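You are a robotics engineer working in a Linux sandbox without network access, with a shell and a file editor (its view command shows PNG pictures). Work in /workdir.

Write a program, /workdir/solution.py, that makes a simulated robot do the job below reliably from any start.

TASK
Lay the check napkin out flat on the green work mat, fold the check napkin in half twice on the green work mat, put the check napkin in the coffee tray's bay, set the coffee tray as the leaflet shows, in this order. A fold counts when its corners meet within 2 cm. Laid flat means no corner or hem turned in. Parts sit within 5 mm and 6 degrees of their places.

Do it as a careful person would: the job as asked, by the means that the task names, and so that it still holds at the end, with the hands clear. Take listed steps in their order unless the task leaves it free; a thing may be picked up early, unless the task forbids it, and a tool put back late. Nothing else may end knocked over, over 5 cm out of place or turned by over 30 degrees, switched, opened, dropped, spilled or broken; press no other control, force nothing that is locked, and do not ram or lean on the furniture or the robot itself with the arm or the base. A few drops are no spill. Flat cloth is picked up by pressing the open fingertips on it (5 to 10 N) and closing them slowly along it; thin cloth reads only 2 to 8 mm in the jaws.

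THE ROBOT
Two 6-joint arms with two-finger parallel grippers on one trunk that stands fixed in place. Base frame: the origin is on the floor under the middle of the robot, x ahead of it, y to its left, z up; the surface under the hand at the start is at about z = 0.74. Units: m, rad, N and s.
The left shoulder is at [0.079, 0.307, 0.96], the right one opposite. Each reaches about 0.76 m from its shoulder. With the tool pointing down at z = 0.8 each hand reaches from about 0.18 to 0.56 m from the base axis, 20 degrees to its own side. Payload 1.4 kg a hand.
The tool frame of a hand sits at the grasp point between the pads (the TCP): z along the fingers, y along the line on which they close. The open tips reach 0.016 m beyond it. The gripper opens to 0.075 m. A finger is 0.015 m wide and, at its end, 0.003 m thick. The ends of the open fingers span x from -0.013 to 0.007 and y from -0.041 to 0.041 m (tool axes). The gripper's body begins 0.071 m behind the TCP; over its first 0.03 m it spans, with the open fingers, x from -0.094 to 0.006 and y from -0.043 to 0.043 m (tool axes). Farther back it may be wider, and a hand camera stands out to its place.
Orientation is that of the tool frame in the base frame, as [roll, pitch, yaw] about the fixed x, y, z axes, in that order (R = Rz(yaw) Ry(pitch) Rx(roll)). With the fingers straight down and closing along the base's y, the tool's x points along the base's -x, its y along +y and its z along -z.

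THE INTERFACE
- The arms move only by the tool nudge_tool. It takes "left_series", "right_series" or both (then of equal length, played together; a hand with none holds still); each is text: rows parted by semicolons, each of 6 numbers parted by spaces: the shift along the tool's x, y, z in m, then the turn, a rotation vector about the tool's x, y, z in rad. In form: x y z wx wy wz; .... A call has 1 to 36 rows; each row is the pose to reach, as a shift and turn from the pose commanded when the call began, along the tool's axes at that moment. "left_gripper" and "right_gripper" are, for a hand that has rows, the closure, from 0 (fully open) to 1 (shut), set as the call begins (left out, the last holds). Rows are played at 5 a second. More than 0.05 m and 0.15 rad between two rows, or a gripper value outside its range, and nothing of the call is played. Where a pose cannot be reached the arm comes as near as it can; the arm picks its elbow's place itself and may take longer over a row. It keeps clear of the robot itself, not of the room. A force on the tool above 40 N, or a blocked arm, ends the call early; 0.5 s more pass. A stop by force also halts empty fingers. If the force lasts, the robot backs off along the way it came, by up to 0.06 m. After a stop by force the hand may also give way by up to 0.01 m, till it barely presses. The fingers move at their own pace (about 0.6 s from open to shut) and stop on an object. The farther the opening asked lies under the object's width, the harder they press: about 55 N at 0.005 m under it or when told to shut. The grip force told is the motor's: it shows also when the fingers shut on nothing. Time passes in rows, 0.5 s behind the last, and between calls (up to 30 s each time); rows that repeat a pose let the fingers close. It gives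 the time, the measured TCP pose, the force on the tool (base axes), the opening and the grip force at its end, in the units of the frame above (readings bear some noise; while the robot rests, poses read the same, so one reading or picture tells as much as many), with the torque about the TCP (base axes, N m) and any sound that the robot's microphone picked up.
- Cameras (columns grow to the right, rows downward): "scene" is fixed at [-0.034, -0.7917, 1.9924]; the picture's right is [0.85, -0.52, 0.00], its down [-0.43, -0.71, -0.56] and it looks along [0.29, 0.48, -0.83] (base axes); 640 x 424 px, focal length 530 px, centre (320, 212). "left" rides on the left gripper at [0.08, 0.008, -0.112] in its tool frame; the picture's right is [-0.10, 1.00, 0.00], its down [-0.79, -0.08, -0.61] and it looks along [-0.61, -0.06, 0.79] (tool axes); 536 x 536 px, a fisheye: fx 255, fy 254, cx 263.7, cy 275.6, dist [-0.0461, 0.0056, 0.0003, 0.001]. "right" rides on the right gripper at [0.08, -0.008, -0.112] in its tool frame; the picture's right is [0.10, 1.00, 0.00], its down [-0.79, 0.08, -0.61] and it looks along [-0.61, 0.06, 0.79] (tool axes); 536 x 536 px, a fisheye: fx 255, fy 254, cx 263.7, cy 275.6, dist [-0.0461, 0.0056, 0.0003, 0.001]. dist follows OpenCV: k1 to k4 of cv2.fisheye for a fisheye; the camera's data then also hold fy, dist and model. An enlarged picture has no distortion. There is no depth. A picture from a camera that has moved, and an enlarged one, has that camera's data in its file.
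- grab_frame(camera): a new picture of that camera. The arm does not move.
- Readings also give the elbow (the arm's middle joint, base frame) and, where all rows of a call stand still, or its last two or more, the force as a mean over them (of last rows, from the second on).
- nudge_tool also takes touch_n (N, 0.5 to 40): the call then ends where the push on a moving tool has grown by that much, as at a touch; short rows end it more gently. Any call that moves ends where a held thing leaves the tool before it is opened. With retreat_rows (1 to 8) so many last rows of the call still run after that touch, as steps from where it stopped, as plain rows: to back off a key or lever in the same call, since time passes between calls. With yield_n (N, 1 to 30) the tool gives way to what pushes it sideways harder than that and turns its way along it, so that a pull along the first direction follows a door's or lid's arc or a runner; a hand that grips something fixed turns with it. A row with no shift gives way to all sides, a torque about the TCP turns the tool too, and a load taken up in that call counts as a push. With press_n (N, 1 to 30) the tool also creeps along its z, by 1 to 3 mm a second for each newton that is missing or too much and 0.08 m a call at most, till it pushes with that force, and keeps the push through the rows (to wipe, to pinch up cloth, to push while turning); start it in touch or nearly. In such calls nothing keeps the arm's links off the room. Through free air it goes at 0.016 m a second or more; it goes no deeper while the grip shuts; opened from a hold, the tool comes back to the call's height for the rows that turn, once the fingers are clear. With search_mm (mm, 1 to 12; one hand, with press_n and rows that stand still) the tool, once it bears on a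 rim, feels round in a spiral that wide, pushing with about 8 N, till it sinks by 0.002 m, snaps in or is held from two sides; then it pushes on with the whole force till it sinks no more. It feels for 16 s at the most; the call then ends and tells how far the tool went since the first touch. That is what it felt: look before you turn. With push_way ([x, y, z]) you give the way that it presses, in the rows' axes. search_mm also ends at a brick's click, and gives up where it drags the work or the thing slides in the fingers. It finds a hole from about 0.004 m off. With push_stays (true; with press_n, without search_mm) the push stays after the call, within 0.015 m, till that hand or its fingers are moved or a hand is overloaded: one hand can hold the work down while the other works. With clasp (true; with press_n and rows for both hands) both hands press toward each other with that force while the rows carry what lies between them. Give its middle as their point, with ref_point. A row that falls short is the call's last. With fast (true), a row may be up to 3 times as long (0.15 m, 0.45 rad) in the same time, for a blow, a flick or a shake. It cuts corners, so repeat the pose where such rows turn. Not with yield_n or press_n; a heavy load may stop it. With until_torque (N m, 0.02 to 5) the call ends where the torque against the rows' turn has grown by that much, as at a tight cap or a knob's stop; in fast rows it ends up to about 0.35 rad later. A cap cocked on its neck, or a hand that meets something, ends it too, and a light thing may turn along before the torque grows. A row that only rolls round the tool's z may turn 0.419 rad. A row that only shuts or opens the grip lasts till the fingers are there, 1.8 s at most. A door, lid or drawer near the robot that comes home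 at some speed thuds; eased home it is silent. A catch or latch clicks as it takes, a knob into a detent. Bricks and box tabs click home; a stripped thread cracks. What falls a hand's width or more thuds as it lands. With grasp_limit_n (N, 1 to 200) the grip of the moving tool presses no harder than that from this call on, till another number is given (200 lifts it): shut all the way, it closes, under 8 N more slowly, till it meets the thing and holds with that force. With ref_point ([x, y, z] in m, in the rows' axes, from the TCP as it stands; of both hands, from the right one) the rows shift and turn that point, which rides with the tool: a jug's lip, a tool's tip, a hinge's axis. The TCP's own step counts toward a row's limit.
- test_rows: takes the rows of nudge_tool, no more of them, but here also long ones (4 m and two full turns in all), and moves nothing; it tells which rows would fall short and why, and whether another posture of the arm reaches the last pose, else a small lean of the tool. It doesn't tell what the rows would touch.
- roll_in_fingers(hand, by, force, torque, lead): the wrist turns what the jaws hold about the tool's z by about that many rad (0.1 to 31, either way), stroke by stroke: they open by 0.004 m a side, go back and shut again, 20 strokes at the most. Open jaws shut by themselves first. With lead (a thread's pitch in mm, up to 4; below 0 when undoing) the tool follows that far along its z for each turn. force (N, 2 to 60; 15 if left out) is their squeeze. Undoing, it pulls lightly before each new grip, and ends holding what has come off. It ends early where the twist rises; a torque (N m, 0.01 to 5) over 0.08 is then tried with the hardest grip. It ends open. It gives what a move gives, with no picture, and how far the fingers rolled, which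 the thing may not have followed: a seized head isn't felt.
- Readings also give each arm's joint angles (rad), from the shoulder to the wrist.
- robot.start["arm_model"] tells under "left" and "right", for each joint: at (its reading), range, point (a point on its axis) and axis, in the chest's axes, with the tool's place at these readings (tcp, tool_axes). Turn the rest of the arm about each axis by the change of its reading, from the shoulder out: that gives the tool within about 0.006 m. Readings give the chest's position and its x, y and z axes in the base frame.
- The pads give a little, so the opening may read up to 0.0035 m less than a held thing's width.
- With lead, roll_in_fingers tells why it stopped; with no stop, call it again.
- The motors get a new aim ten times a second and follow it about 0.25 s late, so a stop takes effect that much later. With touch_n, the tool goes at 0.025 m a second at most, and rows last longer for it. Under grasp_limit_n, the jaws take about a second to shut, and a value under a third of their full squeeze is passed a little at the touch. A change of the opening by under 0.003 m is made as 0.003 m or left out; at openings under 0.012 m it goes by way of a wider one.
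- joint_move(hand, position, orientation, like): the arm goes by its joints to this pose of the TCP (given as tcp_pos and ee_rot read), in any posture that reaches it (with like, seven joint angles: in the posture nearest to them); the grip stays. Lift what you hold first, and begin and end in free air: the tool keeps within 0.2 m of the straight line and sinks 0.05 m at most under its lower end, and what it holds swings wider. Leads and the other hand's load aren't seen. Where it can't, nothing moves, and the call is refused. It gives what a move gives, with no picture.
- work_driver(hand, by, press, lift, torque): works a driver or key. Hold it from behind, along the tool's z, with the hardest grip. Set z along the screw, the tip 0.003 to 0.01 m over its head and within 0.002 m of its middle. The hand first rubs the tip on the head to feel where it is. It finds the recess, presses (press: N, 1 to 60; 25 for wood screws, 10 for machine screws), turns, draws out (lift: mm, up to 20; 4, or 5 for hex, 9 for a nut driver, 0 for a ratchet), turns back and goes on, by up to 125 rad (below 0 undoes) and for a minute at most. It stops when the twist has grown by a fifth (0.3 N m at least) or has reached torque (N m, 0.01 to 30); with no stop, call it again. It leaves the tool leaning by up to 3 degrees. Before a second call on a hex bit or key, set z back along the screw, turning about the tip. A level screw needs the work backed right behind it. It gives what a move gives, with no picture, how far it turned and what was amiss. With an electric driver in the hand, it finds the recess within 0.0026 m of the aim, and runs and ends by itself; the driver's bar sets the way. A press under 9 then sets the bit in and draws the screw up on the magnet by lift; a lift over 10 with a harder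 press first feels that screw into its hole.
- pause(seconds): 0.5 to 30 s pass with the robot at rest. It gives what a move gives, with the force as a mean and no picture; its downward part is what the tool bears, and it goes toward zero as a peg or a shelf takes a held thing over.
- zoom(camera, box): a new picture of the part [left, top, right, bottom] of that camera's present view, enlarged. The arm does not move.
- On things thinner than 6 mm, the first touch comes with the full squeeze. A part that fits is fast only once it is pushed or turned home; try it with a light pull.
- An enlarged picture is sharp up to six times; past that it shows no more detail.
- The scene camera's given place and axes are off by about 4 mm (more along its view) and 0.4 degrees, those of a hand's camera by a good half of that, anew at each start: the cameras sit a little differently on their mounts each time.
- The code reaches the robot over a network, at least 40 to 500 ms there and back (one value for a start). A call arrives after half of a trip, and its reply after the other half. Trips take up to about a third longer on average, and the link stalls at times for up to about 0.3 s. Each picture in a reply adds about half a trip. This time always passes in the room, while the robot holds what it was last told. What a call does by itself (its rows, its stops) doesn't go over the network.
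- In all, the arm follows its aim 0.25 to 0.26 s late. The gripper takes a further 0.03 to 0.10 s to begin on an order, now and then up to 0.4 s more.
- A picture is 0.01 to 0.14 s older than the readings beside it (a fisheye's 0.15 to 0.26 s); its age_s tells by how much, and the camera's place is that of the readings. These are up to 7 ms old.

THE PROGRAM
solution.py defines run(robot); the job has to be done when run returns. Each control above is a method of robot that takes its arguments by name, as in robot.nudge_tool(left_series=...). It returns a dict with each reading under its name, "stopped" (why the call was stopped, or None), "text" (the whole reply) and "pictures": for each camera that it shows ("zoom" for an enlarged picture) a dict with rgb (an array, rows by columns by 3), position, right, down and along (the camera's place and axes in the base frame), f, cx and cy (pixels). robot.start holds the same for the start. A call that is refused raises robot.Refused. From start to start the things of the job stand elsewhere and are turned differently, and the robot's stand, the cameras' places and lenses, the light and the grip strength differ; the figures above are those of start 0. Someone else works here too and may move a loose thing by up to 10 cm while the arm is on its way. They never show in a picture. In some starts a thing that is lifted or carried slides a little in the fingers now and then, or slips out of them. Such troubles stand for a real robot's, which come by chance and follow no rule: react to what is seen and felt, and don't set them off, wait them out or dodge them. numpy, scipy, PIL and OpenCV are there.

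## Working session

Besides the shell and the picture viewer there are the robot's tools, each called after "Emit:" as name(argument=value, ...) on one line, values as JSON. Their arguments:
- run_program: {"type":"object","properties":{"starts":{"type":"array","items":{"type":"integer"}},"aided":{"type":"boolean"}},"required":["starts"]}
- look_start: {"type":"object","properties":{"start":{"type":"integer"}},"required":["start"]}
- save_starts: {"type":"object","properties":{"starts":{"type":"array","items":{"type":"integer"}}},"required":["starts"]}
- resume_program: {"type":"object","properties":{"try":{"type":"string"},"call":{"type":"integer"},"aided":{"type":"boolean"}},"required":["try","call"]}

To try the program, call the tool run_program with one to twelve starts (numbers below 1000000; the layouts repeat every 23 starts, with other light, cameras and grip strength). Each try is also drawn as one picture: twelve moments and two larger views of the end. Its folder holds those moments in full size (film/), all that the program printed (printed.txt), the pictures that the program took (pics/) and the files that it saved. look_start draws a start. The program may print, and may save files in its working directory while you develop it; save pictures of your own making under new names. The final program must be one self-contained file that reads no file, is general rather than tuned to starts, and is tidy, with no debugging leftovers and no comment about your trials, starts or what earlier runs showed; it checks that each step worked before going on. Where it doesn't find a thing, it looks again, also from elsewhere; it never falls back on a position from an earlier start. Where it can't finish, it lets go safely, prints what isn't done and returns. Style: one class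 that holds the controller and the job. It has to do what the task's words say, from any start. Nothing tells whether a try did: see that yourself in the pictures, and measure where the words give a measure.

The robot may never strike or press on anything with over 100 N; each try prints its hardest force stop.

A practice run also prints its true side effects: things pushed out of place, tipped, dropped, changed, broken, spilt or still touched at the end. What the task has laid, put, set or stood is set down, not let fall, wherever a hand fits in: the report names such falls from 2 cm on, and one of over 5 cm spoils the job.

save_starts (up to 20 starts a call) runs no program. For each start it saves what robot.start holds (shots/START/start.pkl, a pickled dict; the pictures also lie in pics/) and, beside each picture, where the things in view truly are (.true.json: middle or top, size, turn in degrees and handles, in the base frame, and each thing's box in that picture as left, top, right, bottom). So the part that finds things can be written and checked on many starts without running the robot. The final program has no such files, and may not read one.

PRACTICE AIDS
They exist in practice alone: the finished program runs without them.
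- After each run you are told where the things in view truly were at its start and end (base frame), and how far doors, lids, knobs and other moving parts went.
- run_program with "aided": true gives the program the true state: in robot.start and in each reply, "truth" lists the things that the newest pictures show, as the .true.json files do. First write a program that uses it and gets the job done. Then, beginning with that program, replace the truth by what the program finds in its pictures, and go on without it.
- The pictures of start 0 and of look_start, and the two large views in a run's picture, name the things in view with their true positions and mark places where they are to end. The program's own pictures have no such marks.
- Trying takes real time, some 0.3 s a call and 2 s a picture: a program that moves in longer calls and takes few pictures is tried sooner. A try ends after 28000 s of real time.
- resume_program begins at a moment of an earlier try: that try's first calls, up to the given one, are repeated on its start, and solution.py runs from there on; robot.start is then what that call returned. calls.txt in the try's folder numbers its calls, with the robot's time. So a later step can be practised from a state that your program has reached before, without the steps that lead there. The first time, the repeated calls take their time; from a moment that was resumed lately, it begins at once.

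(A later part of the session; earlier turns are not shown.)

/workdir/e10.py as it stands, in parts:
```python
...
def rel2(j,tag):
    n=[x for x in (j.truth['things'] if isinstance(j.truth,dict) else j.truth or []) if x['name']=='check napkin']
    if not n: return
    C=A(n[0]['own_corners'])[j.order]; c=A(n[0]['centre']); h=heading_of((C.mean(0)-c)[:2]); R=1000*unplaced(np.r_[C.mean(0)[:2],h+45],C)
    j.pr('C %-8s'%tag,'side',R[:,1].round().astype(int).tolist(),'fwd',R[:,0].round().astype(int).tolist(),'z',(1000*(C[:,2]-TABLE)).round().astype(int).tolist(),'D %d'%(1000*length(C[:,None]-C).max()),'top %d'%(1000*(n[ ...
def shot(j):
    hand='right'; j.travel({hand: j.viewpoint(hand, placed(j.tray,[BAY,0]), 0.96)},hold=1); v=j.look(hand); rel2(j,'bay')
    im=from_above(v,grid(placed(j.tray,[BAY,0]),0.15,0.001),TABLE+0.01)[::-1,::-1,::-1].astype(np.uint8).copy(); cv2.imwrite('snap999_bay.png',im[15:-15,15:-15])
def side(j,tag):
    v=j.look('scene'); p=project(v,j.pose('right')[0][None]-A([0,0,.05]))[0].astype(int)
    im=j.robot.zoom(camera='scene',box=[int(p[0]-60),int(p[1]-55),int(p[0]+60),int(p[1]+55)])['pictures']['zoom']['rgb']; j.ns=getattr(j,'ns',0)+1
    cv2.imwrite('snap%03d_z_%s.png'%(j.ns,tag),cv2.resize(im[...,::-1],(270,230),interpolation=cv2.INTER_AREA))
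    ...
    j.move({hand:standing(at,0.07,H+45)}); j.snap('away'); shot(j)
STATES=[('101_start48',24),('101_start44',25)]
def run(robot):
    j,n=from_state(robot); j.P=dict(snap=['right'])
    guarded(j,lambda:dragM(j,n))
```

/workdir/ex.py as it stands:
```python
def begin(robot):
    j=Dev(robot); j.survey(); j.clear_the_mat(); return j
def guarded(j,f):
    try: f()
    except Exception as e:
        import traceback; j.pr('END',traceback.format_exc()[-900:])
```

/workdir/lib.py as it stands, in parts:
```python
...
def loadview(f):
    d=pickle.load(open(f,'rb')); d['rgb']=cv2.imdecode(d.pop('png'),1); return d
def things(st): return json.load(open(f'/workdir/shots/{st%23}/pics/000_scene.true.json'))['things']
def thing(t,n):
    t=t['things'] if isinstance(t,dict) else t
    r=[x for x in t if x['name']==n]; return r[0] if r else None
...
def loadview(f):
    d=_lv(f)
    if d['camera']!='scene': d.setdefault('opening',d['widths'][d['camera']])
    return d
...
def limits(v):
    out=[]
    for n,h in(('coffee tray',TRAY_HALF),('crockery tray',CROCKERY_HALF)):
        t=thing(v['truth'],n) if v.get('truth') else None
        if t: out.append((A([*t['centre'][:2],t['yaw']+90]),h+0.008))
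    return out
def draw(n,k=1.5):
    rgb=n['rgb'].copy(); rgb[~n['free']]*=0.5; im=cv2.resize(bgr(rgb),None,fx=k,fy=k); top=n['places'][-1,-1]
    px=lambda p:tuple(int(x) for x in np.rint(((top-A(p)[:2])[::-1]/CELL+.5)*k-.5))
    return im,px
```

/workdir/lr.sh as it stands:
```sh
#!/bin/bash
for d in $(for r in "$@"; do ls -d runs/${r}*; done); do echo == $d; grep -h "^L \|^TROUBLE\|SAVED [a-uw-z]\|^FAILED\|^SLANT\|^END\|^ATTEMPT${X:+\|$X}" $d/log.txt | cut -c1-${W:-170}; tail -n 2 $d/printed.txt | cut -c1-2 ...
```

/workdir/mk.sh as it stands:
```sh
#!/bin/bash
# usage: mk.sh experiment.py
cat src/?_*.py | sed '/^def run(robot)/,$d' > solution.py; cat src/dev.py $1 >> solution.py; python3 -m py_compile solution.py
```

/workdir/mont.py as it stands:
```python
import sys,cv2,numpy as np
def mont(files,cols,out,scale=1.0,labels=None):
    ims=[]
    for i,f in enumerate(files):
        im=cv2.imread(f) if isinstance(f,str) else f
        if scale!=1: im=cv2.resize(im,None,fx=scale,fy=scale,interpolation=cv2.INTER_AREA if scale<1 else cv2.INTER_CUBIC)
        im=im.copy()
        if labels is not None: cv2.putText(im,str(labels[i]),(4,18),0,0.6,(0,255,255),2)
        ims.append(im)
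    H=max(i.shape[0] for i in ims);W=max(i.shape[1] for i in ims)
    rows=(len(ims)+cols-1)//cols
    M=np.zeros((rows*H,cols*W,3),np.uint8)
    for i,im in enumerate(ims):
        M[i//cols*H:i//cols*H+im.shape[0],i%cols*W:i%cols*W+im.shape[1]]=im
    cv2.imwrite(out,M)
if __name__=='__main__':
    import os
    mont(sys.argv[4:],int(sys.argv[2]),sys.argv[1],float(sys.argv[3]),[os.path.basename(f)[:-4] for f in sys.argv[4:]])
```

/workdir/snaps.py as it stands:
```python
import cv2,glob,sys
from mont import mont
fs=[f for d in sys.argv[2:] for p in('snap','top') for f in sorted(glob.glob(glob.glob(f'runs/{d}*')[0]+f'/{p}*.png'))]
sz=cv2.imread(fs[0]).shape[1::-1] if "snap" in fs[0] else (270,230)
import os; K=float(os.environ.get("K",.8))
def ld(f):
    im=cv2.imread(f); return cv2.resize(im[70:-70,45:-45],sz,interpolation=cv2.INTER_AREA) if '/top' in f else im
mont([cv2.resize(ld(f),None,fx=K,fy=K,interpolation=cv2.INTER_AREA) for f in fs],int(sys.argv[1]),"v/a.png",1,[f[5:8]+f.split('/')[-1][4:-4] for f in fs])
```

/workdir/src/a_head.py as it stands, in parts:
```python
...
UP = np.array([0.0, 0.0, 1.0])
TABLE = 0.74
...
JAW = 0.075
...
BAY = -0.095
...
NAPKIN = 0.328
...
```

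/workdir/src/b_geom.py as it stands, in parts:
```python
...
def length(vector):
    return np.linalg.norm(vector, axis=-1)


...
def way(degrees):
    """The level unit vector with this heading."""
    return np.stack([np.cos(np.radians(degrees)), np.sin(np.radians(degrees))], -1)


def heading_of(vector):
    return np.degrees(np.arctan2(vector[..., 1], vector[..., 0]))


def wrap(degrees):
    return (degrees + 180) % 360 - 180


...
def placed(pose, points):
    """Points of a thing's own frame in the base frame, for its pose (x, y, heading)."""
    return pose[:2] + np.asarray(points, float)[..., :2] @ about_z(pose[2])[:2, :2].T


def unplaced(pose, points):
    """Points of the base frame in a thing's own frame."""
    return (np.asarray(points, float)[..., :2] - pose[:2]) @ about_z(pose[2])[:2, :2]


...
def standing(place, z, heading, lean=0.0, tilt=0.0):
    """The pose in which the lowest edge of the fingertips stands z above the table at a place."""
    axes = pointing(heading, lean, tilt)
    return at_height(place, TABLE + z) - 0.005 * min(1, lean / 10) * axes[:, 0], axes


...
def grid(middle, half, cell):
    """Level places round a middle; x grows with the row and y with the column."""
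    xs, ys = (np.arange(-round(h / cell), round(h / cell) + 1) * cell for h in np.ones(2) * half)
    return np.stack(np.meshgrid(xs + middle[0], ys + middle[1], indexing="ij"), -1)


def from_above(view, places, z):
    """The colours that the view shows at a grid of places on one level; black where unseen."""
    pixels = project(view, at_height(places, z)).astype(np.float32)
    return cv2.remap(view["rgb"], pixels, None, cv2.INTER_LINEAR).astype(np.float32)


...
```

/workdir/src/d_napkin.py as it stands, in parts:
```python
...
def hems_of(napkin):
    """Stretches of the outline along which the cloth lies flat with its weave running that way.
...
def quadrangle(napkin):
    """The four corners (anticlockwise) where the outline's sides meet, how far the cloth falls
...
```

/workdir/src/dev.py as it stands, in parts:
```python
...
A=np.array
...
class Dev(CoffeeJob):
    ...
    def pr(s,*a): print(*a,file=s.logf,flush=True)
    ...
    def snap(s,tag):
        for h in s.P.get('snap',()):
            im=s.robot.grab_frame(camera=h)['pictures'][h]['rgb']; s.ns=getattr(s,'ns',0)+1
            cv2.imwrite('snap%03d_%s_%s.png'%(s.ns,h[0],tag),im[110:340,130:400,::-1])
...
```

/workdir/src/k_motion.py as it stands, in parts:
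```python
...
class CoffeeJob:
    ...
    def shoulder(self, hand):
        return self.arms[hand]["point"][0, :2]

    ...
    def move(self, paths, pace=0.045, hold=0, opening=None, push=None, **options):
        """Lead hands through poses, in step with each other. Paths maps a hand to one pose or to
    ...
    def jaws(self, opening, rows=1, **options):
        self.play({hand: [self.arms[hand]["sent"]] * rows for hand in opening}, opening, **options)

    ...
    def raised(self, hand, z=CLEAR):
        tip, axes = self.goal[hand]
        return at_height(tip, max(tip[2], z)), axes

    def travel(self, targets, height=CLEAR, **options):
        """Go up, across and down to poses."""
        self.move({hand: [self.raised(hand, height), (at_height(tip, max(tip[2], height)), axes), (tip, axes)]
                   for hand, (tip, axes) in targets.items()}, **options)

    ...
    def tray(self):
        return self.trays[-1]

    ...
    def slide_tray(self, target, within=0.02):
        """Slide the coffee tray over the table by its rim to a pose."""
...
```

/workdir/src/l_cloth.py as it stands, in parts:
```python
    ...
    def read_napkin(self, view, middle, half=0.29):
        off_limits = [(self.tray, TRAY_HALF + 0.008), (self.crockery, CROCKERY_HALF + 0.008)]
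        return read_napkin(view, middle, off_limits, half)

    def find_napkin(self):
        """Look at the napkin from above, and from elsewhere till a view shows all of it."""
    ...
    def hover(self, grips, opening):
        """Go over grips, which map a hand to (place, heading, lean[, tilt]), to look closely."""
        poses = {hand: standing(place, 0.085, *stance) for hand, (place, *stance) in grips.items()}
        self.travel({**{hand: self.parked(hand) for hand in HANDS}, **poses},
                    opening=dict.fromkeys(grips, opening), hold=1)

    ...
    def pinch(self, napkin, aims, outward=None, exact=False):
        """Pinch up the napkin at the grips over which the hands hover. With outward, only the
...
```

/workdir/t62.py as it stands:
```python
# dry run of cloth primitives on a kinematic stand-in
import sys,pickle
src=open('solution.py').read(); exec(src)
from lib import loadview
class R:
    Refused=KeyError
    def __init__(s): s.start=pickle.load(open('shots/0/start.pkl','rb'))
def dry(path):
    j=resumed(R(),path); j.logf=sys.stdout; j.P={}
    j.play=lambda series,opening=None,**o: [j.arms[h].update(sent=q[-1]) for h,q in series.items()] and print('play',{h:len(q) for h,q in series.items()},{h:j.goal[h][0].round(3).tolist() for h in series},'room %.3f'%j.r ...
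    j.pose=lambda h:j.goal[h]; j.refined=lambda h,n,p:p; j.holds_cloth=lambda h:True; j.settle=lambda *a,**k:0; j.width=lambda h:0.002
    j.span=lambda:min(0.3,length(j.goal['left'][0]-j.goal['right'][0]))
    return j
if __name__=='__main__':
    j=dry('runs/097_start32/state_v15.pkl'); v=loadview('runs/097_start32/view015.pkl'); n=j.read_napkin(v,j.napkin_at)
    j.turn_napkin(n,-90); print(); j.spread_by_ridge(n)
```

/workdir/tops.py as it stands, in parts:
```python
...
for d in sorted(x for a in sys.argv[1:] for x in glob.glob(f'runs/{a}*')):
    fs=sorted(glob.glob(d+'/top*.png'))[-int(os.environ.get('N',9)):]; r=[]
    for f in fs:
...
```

View /workdir/v/a.png

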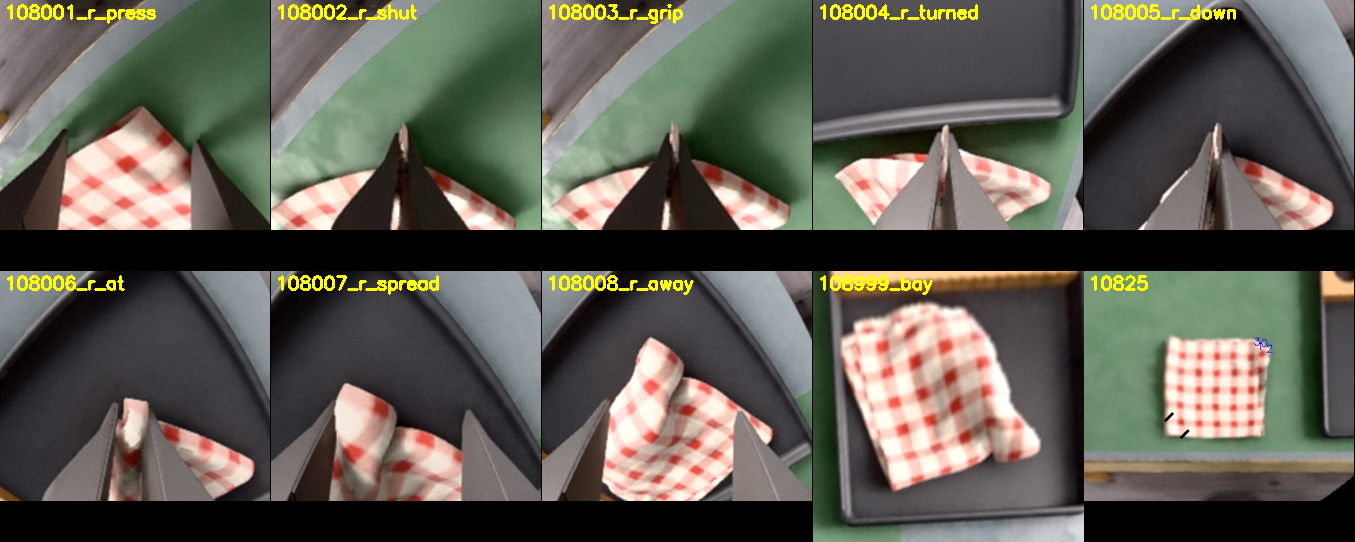

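```bash
cd /workdir && python3 - <<'E'
from lib import *
for s in range(23):
    T=things(s); m=thing(T,'green work mat'); k=thing(T,'coffee tray'); c=thing(T,'crockery tray')
    if s==0: print(m,[t['name'] for t in T])
    print(s,m.get('centre') or m.get('top'),m.get('size'),k['centre'][:2],k['yaw']+90,c['centre'][:2]) if s%2==0 else None
E
python3 - <<'E'
import cv2
from mont import mont
ims=[cv2.imread(f'/workdir/shots/{s}/pics/000_scene.png') for s in (2,21)]
mont(ims,2,'/workdir/v/a.png',1,['2','21'])
E
```

```text
None ['check napkin', "coffee tray's bay", 'coffee tray', 'blue coffee beaker', 'blue coffee beaker', 'cream pourer', 'small tumbler', 'small tumbler', 'yellow sugar pot', 'sugar pot lid', 'crockery tray']Traceback (most recent call last):
  File "<stdin>", line 5, in <module>
AttributeError: 'NoneType' object has no attribute 'get'
```

View /workdir/v/a.png

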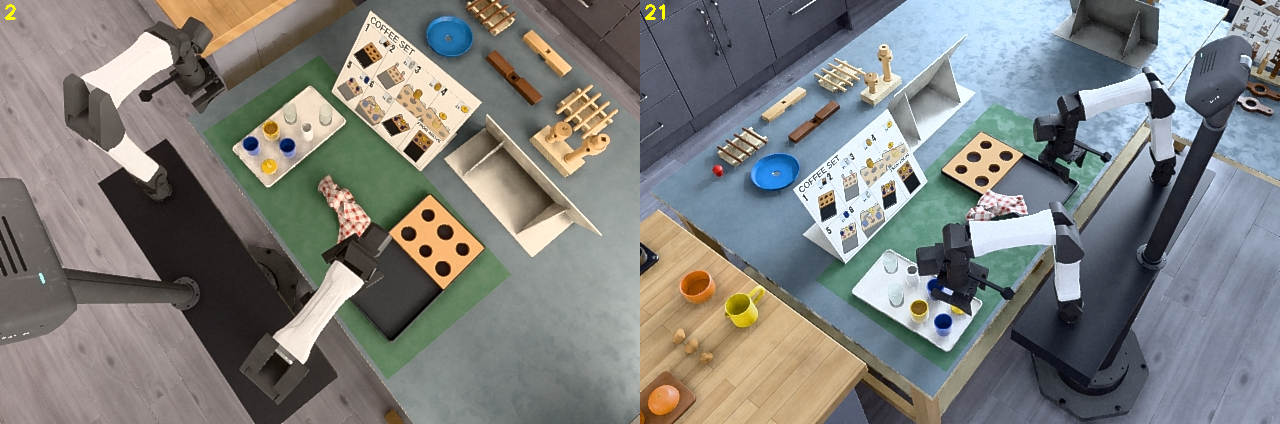

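```bash
cd /workdir && python3 - <<'E'
s=open('/workdir/e_carry3.py').read()
b=s.index("STATES=[")
s=s[:b]+"""def wedge(j,napkin):
    P=j.P; hand='right'; j.pr('L',P); d=P.get('d',0.02); z=P.get('z',0.034)
    corner=min(j.work[1]-0.28,j.fold_at[1]-0.265); bay=A([min(j.mat_edge+0.19,0.42),corner-0.173])
    j.slide_tray(np.r_[bay-BAY*way(-45),-44]); j.pr('L tray',j.tray,j.reply['clock'])
    H=j.tray[2]-45; bay=placed(j.tray,[BAY,0]); start=bay-0.33*way(H)
    corners=quadrangle(napkin)[0]; k=(corners@way(135)).argmax(); c=corners.mean(0); angle=(H-heading_of(corners[k]-corners[k-2]))%360
    h0=heading_of(c-j.shoulder(hand))-angle/2
    j.travel({hand:standing(c,0.04,h0)},opening={hand:JAW}); rel2(j,'before')
    j.move({hand:standing(c,0.003,h0)},pace=0.012,push={hand:-7*UP})
    j.move({hand:[standing(c+s*(start-c),0.003,h0+s*angle) for s in np.linspace(1/6,1,6)]},push={hand:-7*UP}); rel2(j,'turned')
    j.move({hand:j.raised(hand)}); j.napkin_at=start; napkin=j.find_napkin()
    corners=quadrangle(napkin)[0]; k=(corners@way(H)).argmax(); M=corners[k]; heading=heading_of(M-corners[k-2])
    grips={hand:(M-(d+0.006)*way(heading)*0-(d+0.006)*way(heading),heading,0)}
    j.hover(grips,P.get('w',0.05)); j.pinch(napkin,grips); rel2(j,'gripped'); grip=j.goal[hand][0][:2]
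    end=bay+(NAPKIN/8**.5-d-0.006)*way(H)
    j.move({hand:[standing(grip+0.015*way(H),z,heading),standing(bay-0.15*way(H),z,H),standing(bay-0.05*way(H),z,H)]},pace=0.02); rel2(j,'on rim'); side(j,'rim')
    j.move({hand:[standing(end-0.02*way(H),z,H),standing(end,0.016,H)]},pace=0.02); rel2(j,'down'); j.snap('down')
    j.jaws({hand:0.04}); rel2(j,'open'); j.move({hand:standing(end,0.06,H)}); j.snap('away'); side(j,'away')
    at=end-P.get('at',0.008)*way(H)
    j.move({hand:standing(at,0.06,H+90)},opening={hand:0.022}); j.move({hand:standing(at,0.008,H+90)},pace=0.012,push={hand:-7*UP},slips=True); j.snap('pressed')
    j.move({hand:standing(at,0.07,H+90)}); shot(j)
"""+s[b:].replace("lambda:dragM","lambda:wedge")
open('/workdir/e_carry3.py','w').write(s)
E
cd /workdir; cat ex.py e_carry.py e_carry2.py e_carry3.py > e10.py; ./mk.sh e10.py
```

```text
(no output)
```

Emit:
resume_program(try="101_start44", call=155, aided=true)

```text
start 44: the program ran to its end; ended at 354 s after 40 calls; force stops 0; side effects: none; picture: runs/109_start44/film.png
truly, at the start (base frame, m): check napkin middle [0.48, 0.084, 0.764], its own corners [[0.519, 0.213, 0.743], [0.489, 0.096, 0.74], [0.37, -0.002, 0.747], [0.528, 0.073, 0.758]], 21% lying open; green work mat top [0.52, 0.1, 0.74], turned 0.0 degrees; coffee tray's bay top [0.413, -0.095, 0.746], turned -91.0 degrees; coffee tray middle [0.508, -0.097, 0.75], turned -91.0 degrees; blue coffee beaker middle [0.346, 0.502, 0.771], turned -87.0 degrees; blue coffee beaker middle [0.435, 0.422, 0.771], turned -87.0 degrees; cream pourer middle [0.52, 0.426, 0.778], turned -87.0 degrees; small tumbler middle [0.516, 0.511, 0.782], turned -87.0 degrees; small tumbler middle [0.605, 0.431, 0.782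], turned -87.0 degrees; yellow sugar pot middle [0.431, 0.507, 0.77], turned -87.0 degrees; sugar pot lid middle [0.351, 0.417, 0.759], turned -87.0 degrees; crockery tray middle [0.476, 0.466, 0.746], turned -87.0 degrees
truly, at the end (base frame, m): check napkin middle [0.423, -0.499, 0.75], its own corners [[0.422, -0.384, 0.747], [0.414, -0.397, 0.753], [0.434, -0.386, 0.75], [0.413, -0.39, 0.748]], 26% lying open; green work mat top [0.52, 0.1, 0.74], turned 0.0 degrees; coffee tray's bay top [0.424, -0.501, 0.746], turned -131.0 degrees; coffee tray middle [0.495, -0.563, 0.75], turned -131.0 degrees; blue coffee beaker middle [0.346, 0.502, 0.771], turned -87.0 degrees; blue coffee beaker middle [0.435, 0.422, 0.771], turned -87.0 degrees; cream pourer middle [0.52, 0.426, 0.778], turned -87.0 degrees; small tumbler middle [0.516, 0.511, 0.782], turned -87.0 degrees; small tumbler middle [0.605, 0.431, 0.782], turned -87.0 degrees; yellow sugar pot middle [0.431, 0.507, 0.77], turned -87.0 degrees; sugar pot lid middle [0.351, 0.417, 0.759], turned -87.0 degrees; crockery tray middle [0.476, 0.466, 0.746], turned -87.0 degrees
```

```bash
cd /workdir; W=165 X="^C " ./lr.sh 109; K=1 python3 snaps.py 5 109
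```

```text
== runs/109_start44
L from 101_start44 25 281.1
L {'snap': ['right']}
L tray [  0.4943  -0.5687 -41.223 ] 300.1
C before   side [-2, 10, -12, 5] fwd [3, 6, -7, -1] z [1, 1, 4, 8] D 25 top 16 w 0.0748 dir -45 open 0.26
C turned   side [-6, 7, -14, 12] fwd [-1, 3, -8, 6] z [1, 2, 3, 7] D 29 top 24 w 0.0744 dir 69 open 0.26
C gripped  side [-5, 7, -14, 11] fwd [2, 4, -8, 2] z [1, 2, 4, 5] D 27 top 37 w 0.0028 dir 65 open 0.23
C on rim   side [-5, 7, -12, 11] fwd [2, 4, -8, 2] z [1, 2, 2, 4] D 25 top 56 w 0.0026 dir 89 open 0.22
C down     side [-6, 6, -12, 11] fwd [3, 4, -7, 0] z [7, 8, 12, 12] D 23 top 42 w 0.0026 dir 91 open 0.23
C open     side [-5, 6, -12, 11] fwd [3, 4, -7, 0] z [7, 8, 10, 12] D 23 top 33 w 0.0396 dir 91 open 0.25
C bay      side [-5, 6, -12, 10] fwd [3, 5, -7, 0] z [7, 8, 10, 13] D 23 top 23 w 0.0216 dir 91 open 0.26
```

View /workdir/v/a.png

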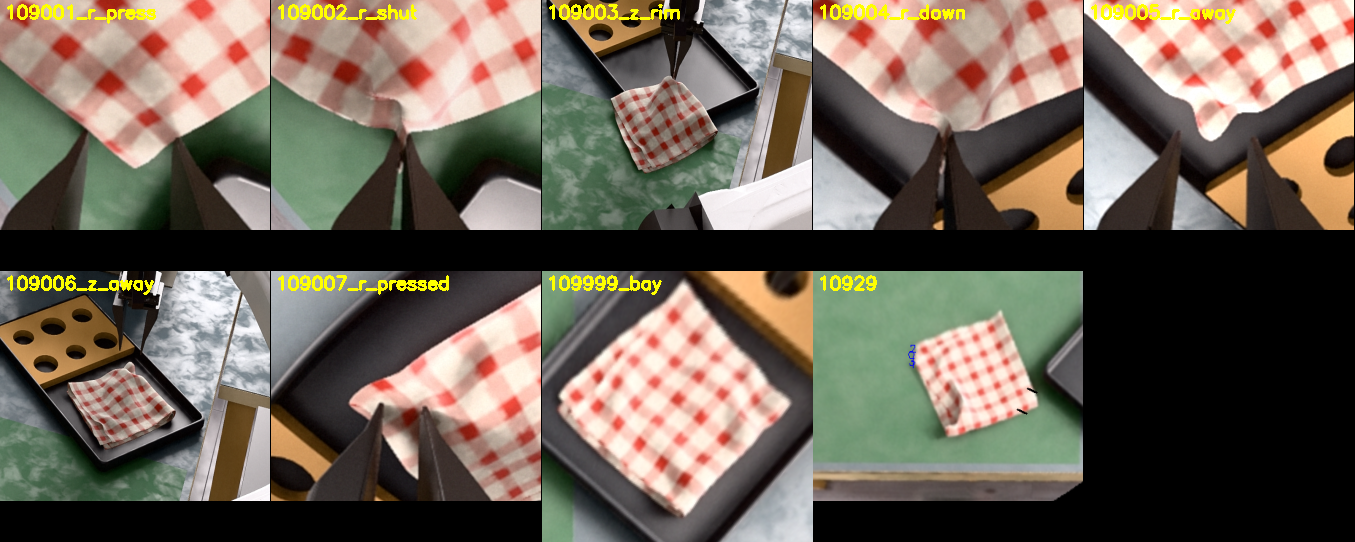

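```bash
cd /workdir
cat > t71.py <<'E'
from lib import *
import sys,re
ims=[];names=[]
for d in sorted(x for r in sys.argv[1:] for x in glob.glob(f'runs/{r}*')):
    L=open(d+'/log.txt').read().split('\n')
    for i,l in enumerate(L):
        if not l.startswith('L folds'): continue
        v=[int(re.match(r'SAVED v(\d+)',x).group(1)) for x in L[:i] if x.startswith('SAVED v')][-1]
        w=loadview(f'{d}/view{v:03d}.pkl'); t=thing(w['truth'],'check napkin')
        if not t: continue
        C=A(t['own_corners']); D=length(C[:,None]-C).max()
        if D>0.08 or t['lies_open']<0.22: continue
        n=read_napkin(w,A(t['centre'][:2]),limits(w)); c,short,stray=quadrangle(n)
        k=(c@way(-45)).argmax(); c=np.roll(c,-k,0); short=np.roll(short,-k)   # C,B,M,A
        s=length(c-np.roll(c,-1,0)); h=heading_of(c[1]-c[2]); R=unplaced(np.r_[0,0,h],C)
        print(d[5:],v,'D %d dx %d dy %d'%(1000*D,*1000*np.ptp(R,axis=0)),'far,left,near,right',(1000*s).round().astype(int),'short',(1000*short).round().astype(int),'stray %d'%(1000*stray),'diag',(1000*length(c[:2]-c[2:])).round().astype(int),'area %.3f'%n['area'])
        im=from_above(w,grid(c.mean(0),0.11,0.00075),TABLE+0.004)[::-1,::-1,::-1].astype(np.uint8).copy(); top=c.mean(0)+0.11
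        px=lambda p:tuple(int(x) for x in np.rint((top-A(p)[:2])[::-1]/0.00075))
        for q in n['outline'][::2]: cv2.circle(im,px(q),0,(255,0,0),-1)
        ims.append(im); names.append('%s v%d D%d'%(d[-2:],v,1000*D))
mont(ims,4,'v/a.png',1,names)
E
python3 t71.py 100 101
```

```text
100_start39 35 D 18 dx 9 dy 17 far,left,near,right [167 167 178 164] short [4 1 5 6] stray 4 diag [236 242] area 0.274
100_start41 29 D 23 dx 13 dy 19 far,left,near,right [174 163 166 167] short [10  4  3  1] stray 2 diag [238 236] area 0.266
100_start42 27 D 18 dx 5 dy 17 far,left,near,right [175 168 168 165] short [12 10  6  2] stray 2 diag [240 237] area 0.267
100_start43 27 D 11 dx 10 dy 8 far,left,near,right [165 167 168 164] short [1 0 5 1] stray 2 diag [235 235] area 0.265
101_start44 25 D 25 dx 12 dy 22 far,left,near,right [176 163 162 168] short [13  5  4  2] stray 4 diag [242 230] area 0.264
101_start48 24 D 13 dx 9 dy 10 far,left,near,right [170 164 167 175] short [4 2 1 5] stray 3 diag [233 244] area 0.271
```

View /workdir/v/a.png

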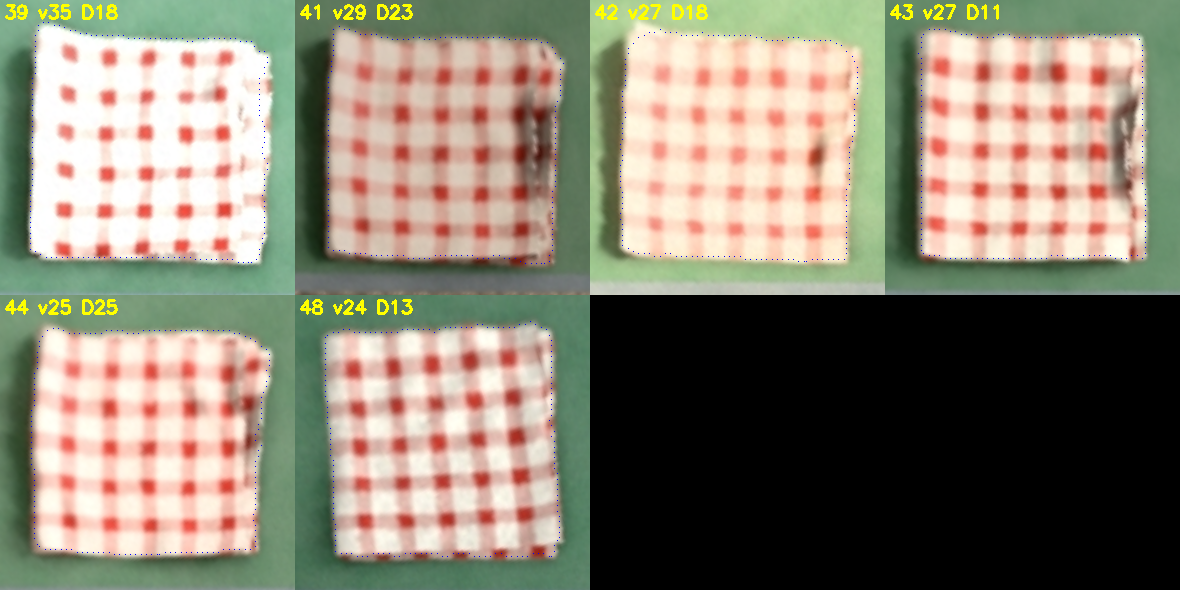

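```bash
cd /workdir && cat t63.py; cat e_parts_exp.py; cat > t72.py <<'E'
from lib import *
import sys,re
ims=[];names=[]
for d in sorted(x for r in sys.argv[1:] for x in glob.glob(f'runs/{r}*')):
    for f in sorted(glob.glob(d+'/top*.png')):
        v=int(f[-7:-4]); w=loadview(f'{d}/view{v:03d}.pkl'); t=thing(w['truth'],'check napkin')
        if not t or w['by']!='find_napkin': continue
        n=read_napkin(w,A(t['centre'][:2]),limits(w))
        if not n or not 0.54<n['area']<0.95: continue
        im,px=draw(n,0.8); H=hems_of(n); seen=[]
        for worth,ends in H:
            h=heading_of(ends[1][0]-ends[0][0])
            if any(abs(wrap(h-x))<30 for x in seen): continue
            seen.append(h); cv2.line(im,px(ends[0][0]),px(ends[1][0]),(255,0,0),1); cv2.putText(im,'%d'%(500*worth),px((ends[0][0]+ends[1][0])/2+0.02*way(h-90)+[0,.02]),0,.5,(255,0,0),2)
        ims.append(im[10:-10,10:-10]); names.append('%s v%d %.2f'%(d[-2:],v,n['area']))
mont(ims,7,'v/a.png',1,names)
E
python3 t72.py 100 101
```

```text
# what the policy would do on saved views
import sys,glob,os
from t62 import *
from lib import draw
ims=[]
for a in sys.argv[1:]:
    run,vs=a.split(':')
    d=glob.glob(f'runs/{run}*')[0]
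    for v in map(int,vs.split(',')):
        j=dry(f'{d}/state_v{v}.pkl'); j.logf=open('/dev/null','w'); j.play=lambda series,opening=None,**o:[j.arms[h].update(sent=q[-1]) for h,q in series.items()]
        n=j.read_napkin(loadview(f'{d}/view{v:03d}.pkl'),j.napkin_at); im,px=draw(n,1.0); txt=[]
        def pinch(napkin,grips,*a):
            for p,h,*l in grips.values():
                for sg in(1,-1): cv2.line(im,px(p+sg*.02*way(h+90)-.006*way(h)),px(p+sg*.02*way(h+90)+.01*way(h)),(0,0,0),2)
        j.pinch=pinch; t=j.turn_napkin; j.turn_napkin=lambda n,a:(txt.append('%d'%a),t(n,a)); j.last_step=os.environ.get('LAST','hem').split(','); j.tried=[]
        f=j.folds_in(n)
        try: j.spread(n)
        except Trouble as e: txt.append(str(e)[-25:])
        im=np.ascontiguousarray(im[30:-30,30:-30]); cv2.putText(im,f'{run[:3]}{run[-3:]}:{v} {f} {n["area"]:.2f}',(2,12),0,.42,(0,255,255),1); cv2.putText(im,' '.join(j.last_step[-1:]+txt),(2,26),0,.42,(0,255,255),1); ims.append(im)
C=8
while len(ims)%C: ims.append(ims[0]*0)
cv2.imwrite('v/a.png',np.vstack([np.hstack(ims[i:i+C]) for i in range(0,len(ims),C)]))
def crude(j):
    n=j.find_napkin(); h='right'; p=n['places'][np.unravel_index(n['depth'].argmax(),n['depth'].shape)]
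    st=j.stance(h,p,[(0,0),(30,5),(-30,5)]); j.travel({h:standing(p,.09,*st)},opening={h:.07}); j.press_on_cloth({h:(p,*st)}); j.jaws({h:0},grasp_limit_n=200)
    b=placed(j.tray,[BAY+.01,0]); j.move({h:[standing(p,.3,*st),standing(b,.3,0,10),standing(b+[.03,.03],.2,0,10),standing(b+[.02,-.04],.12,0,10),standing(b,.05,0,10)]},pace=.04,slips=True); j.jaws({h:.05}); j.move({h:j.raised(h)})
def run(robot):
    j=Dev(robot)
    def f():
        j.survey(); j.clear_the_mat(); crude(j); j.save('bay')
        j.set_the_tray()
        for z,b,t in((.98,.1,0),(.98,.02,30)): j.travel({'left':j.viewpoint('left',j.cork_middle(),z,b,t)},hold=1); j.sight_tray(j.look('left'))
        j.slide_tray(j.aside); j.slide_tray(j.home); j.withdraw()
    guarded(j,f)
```

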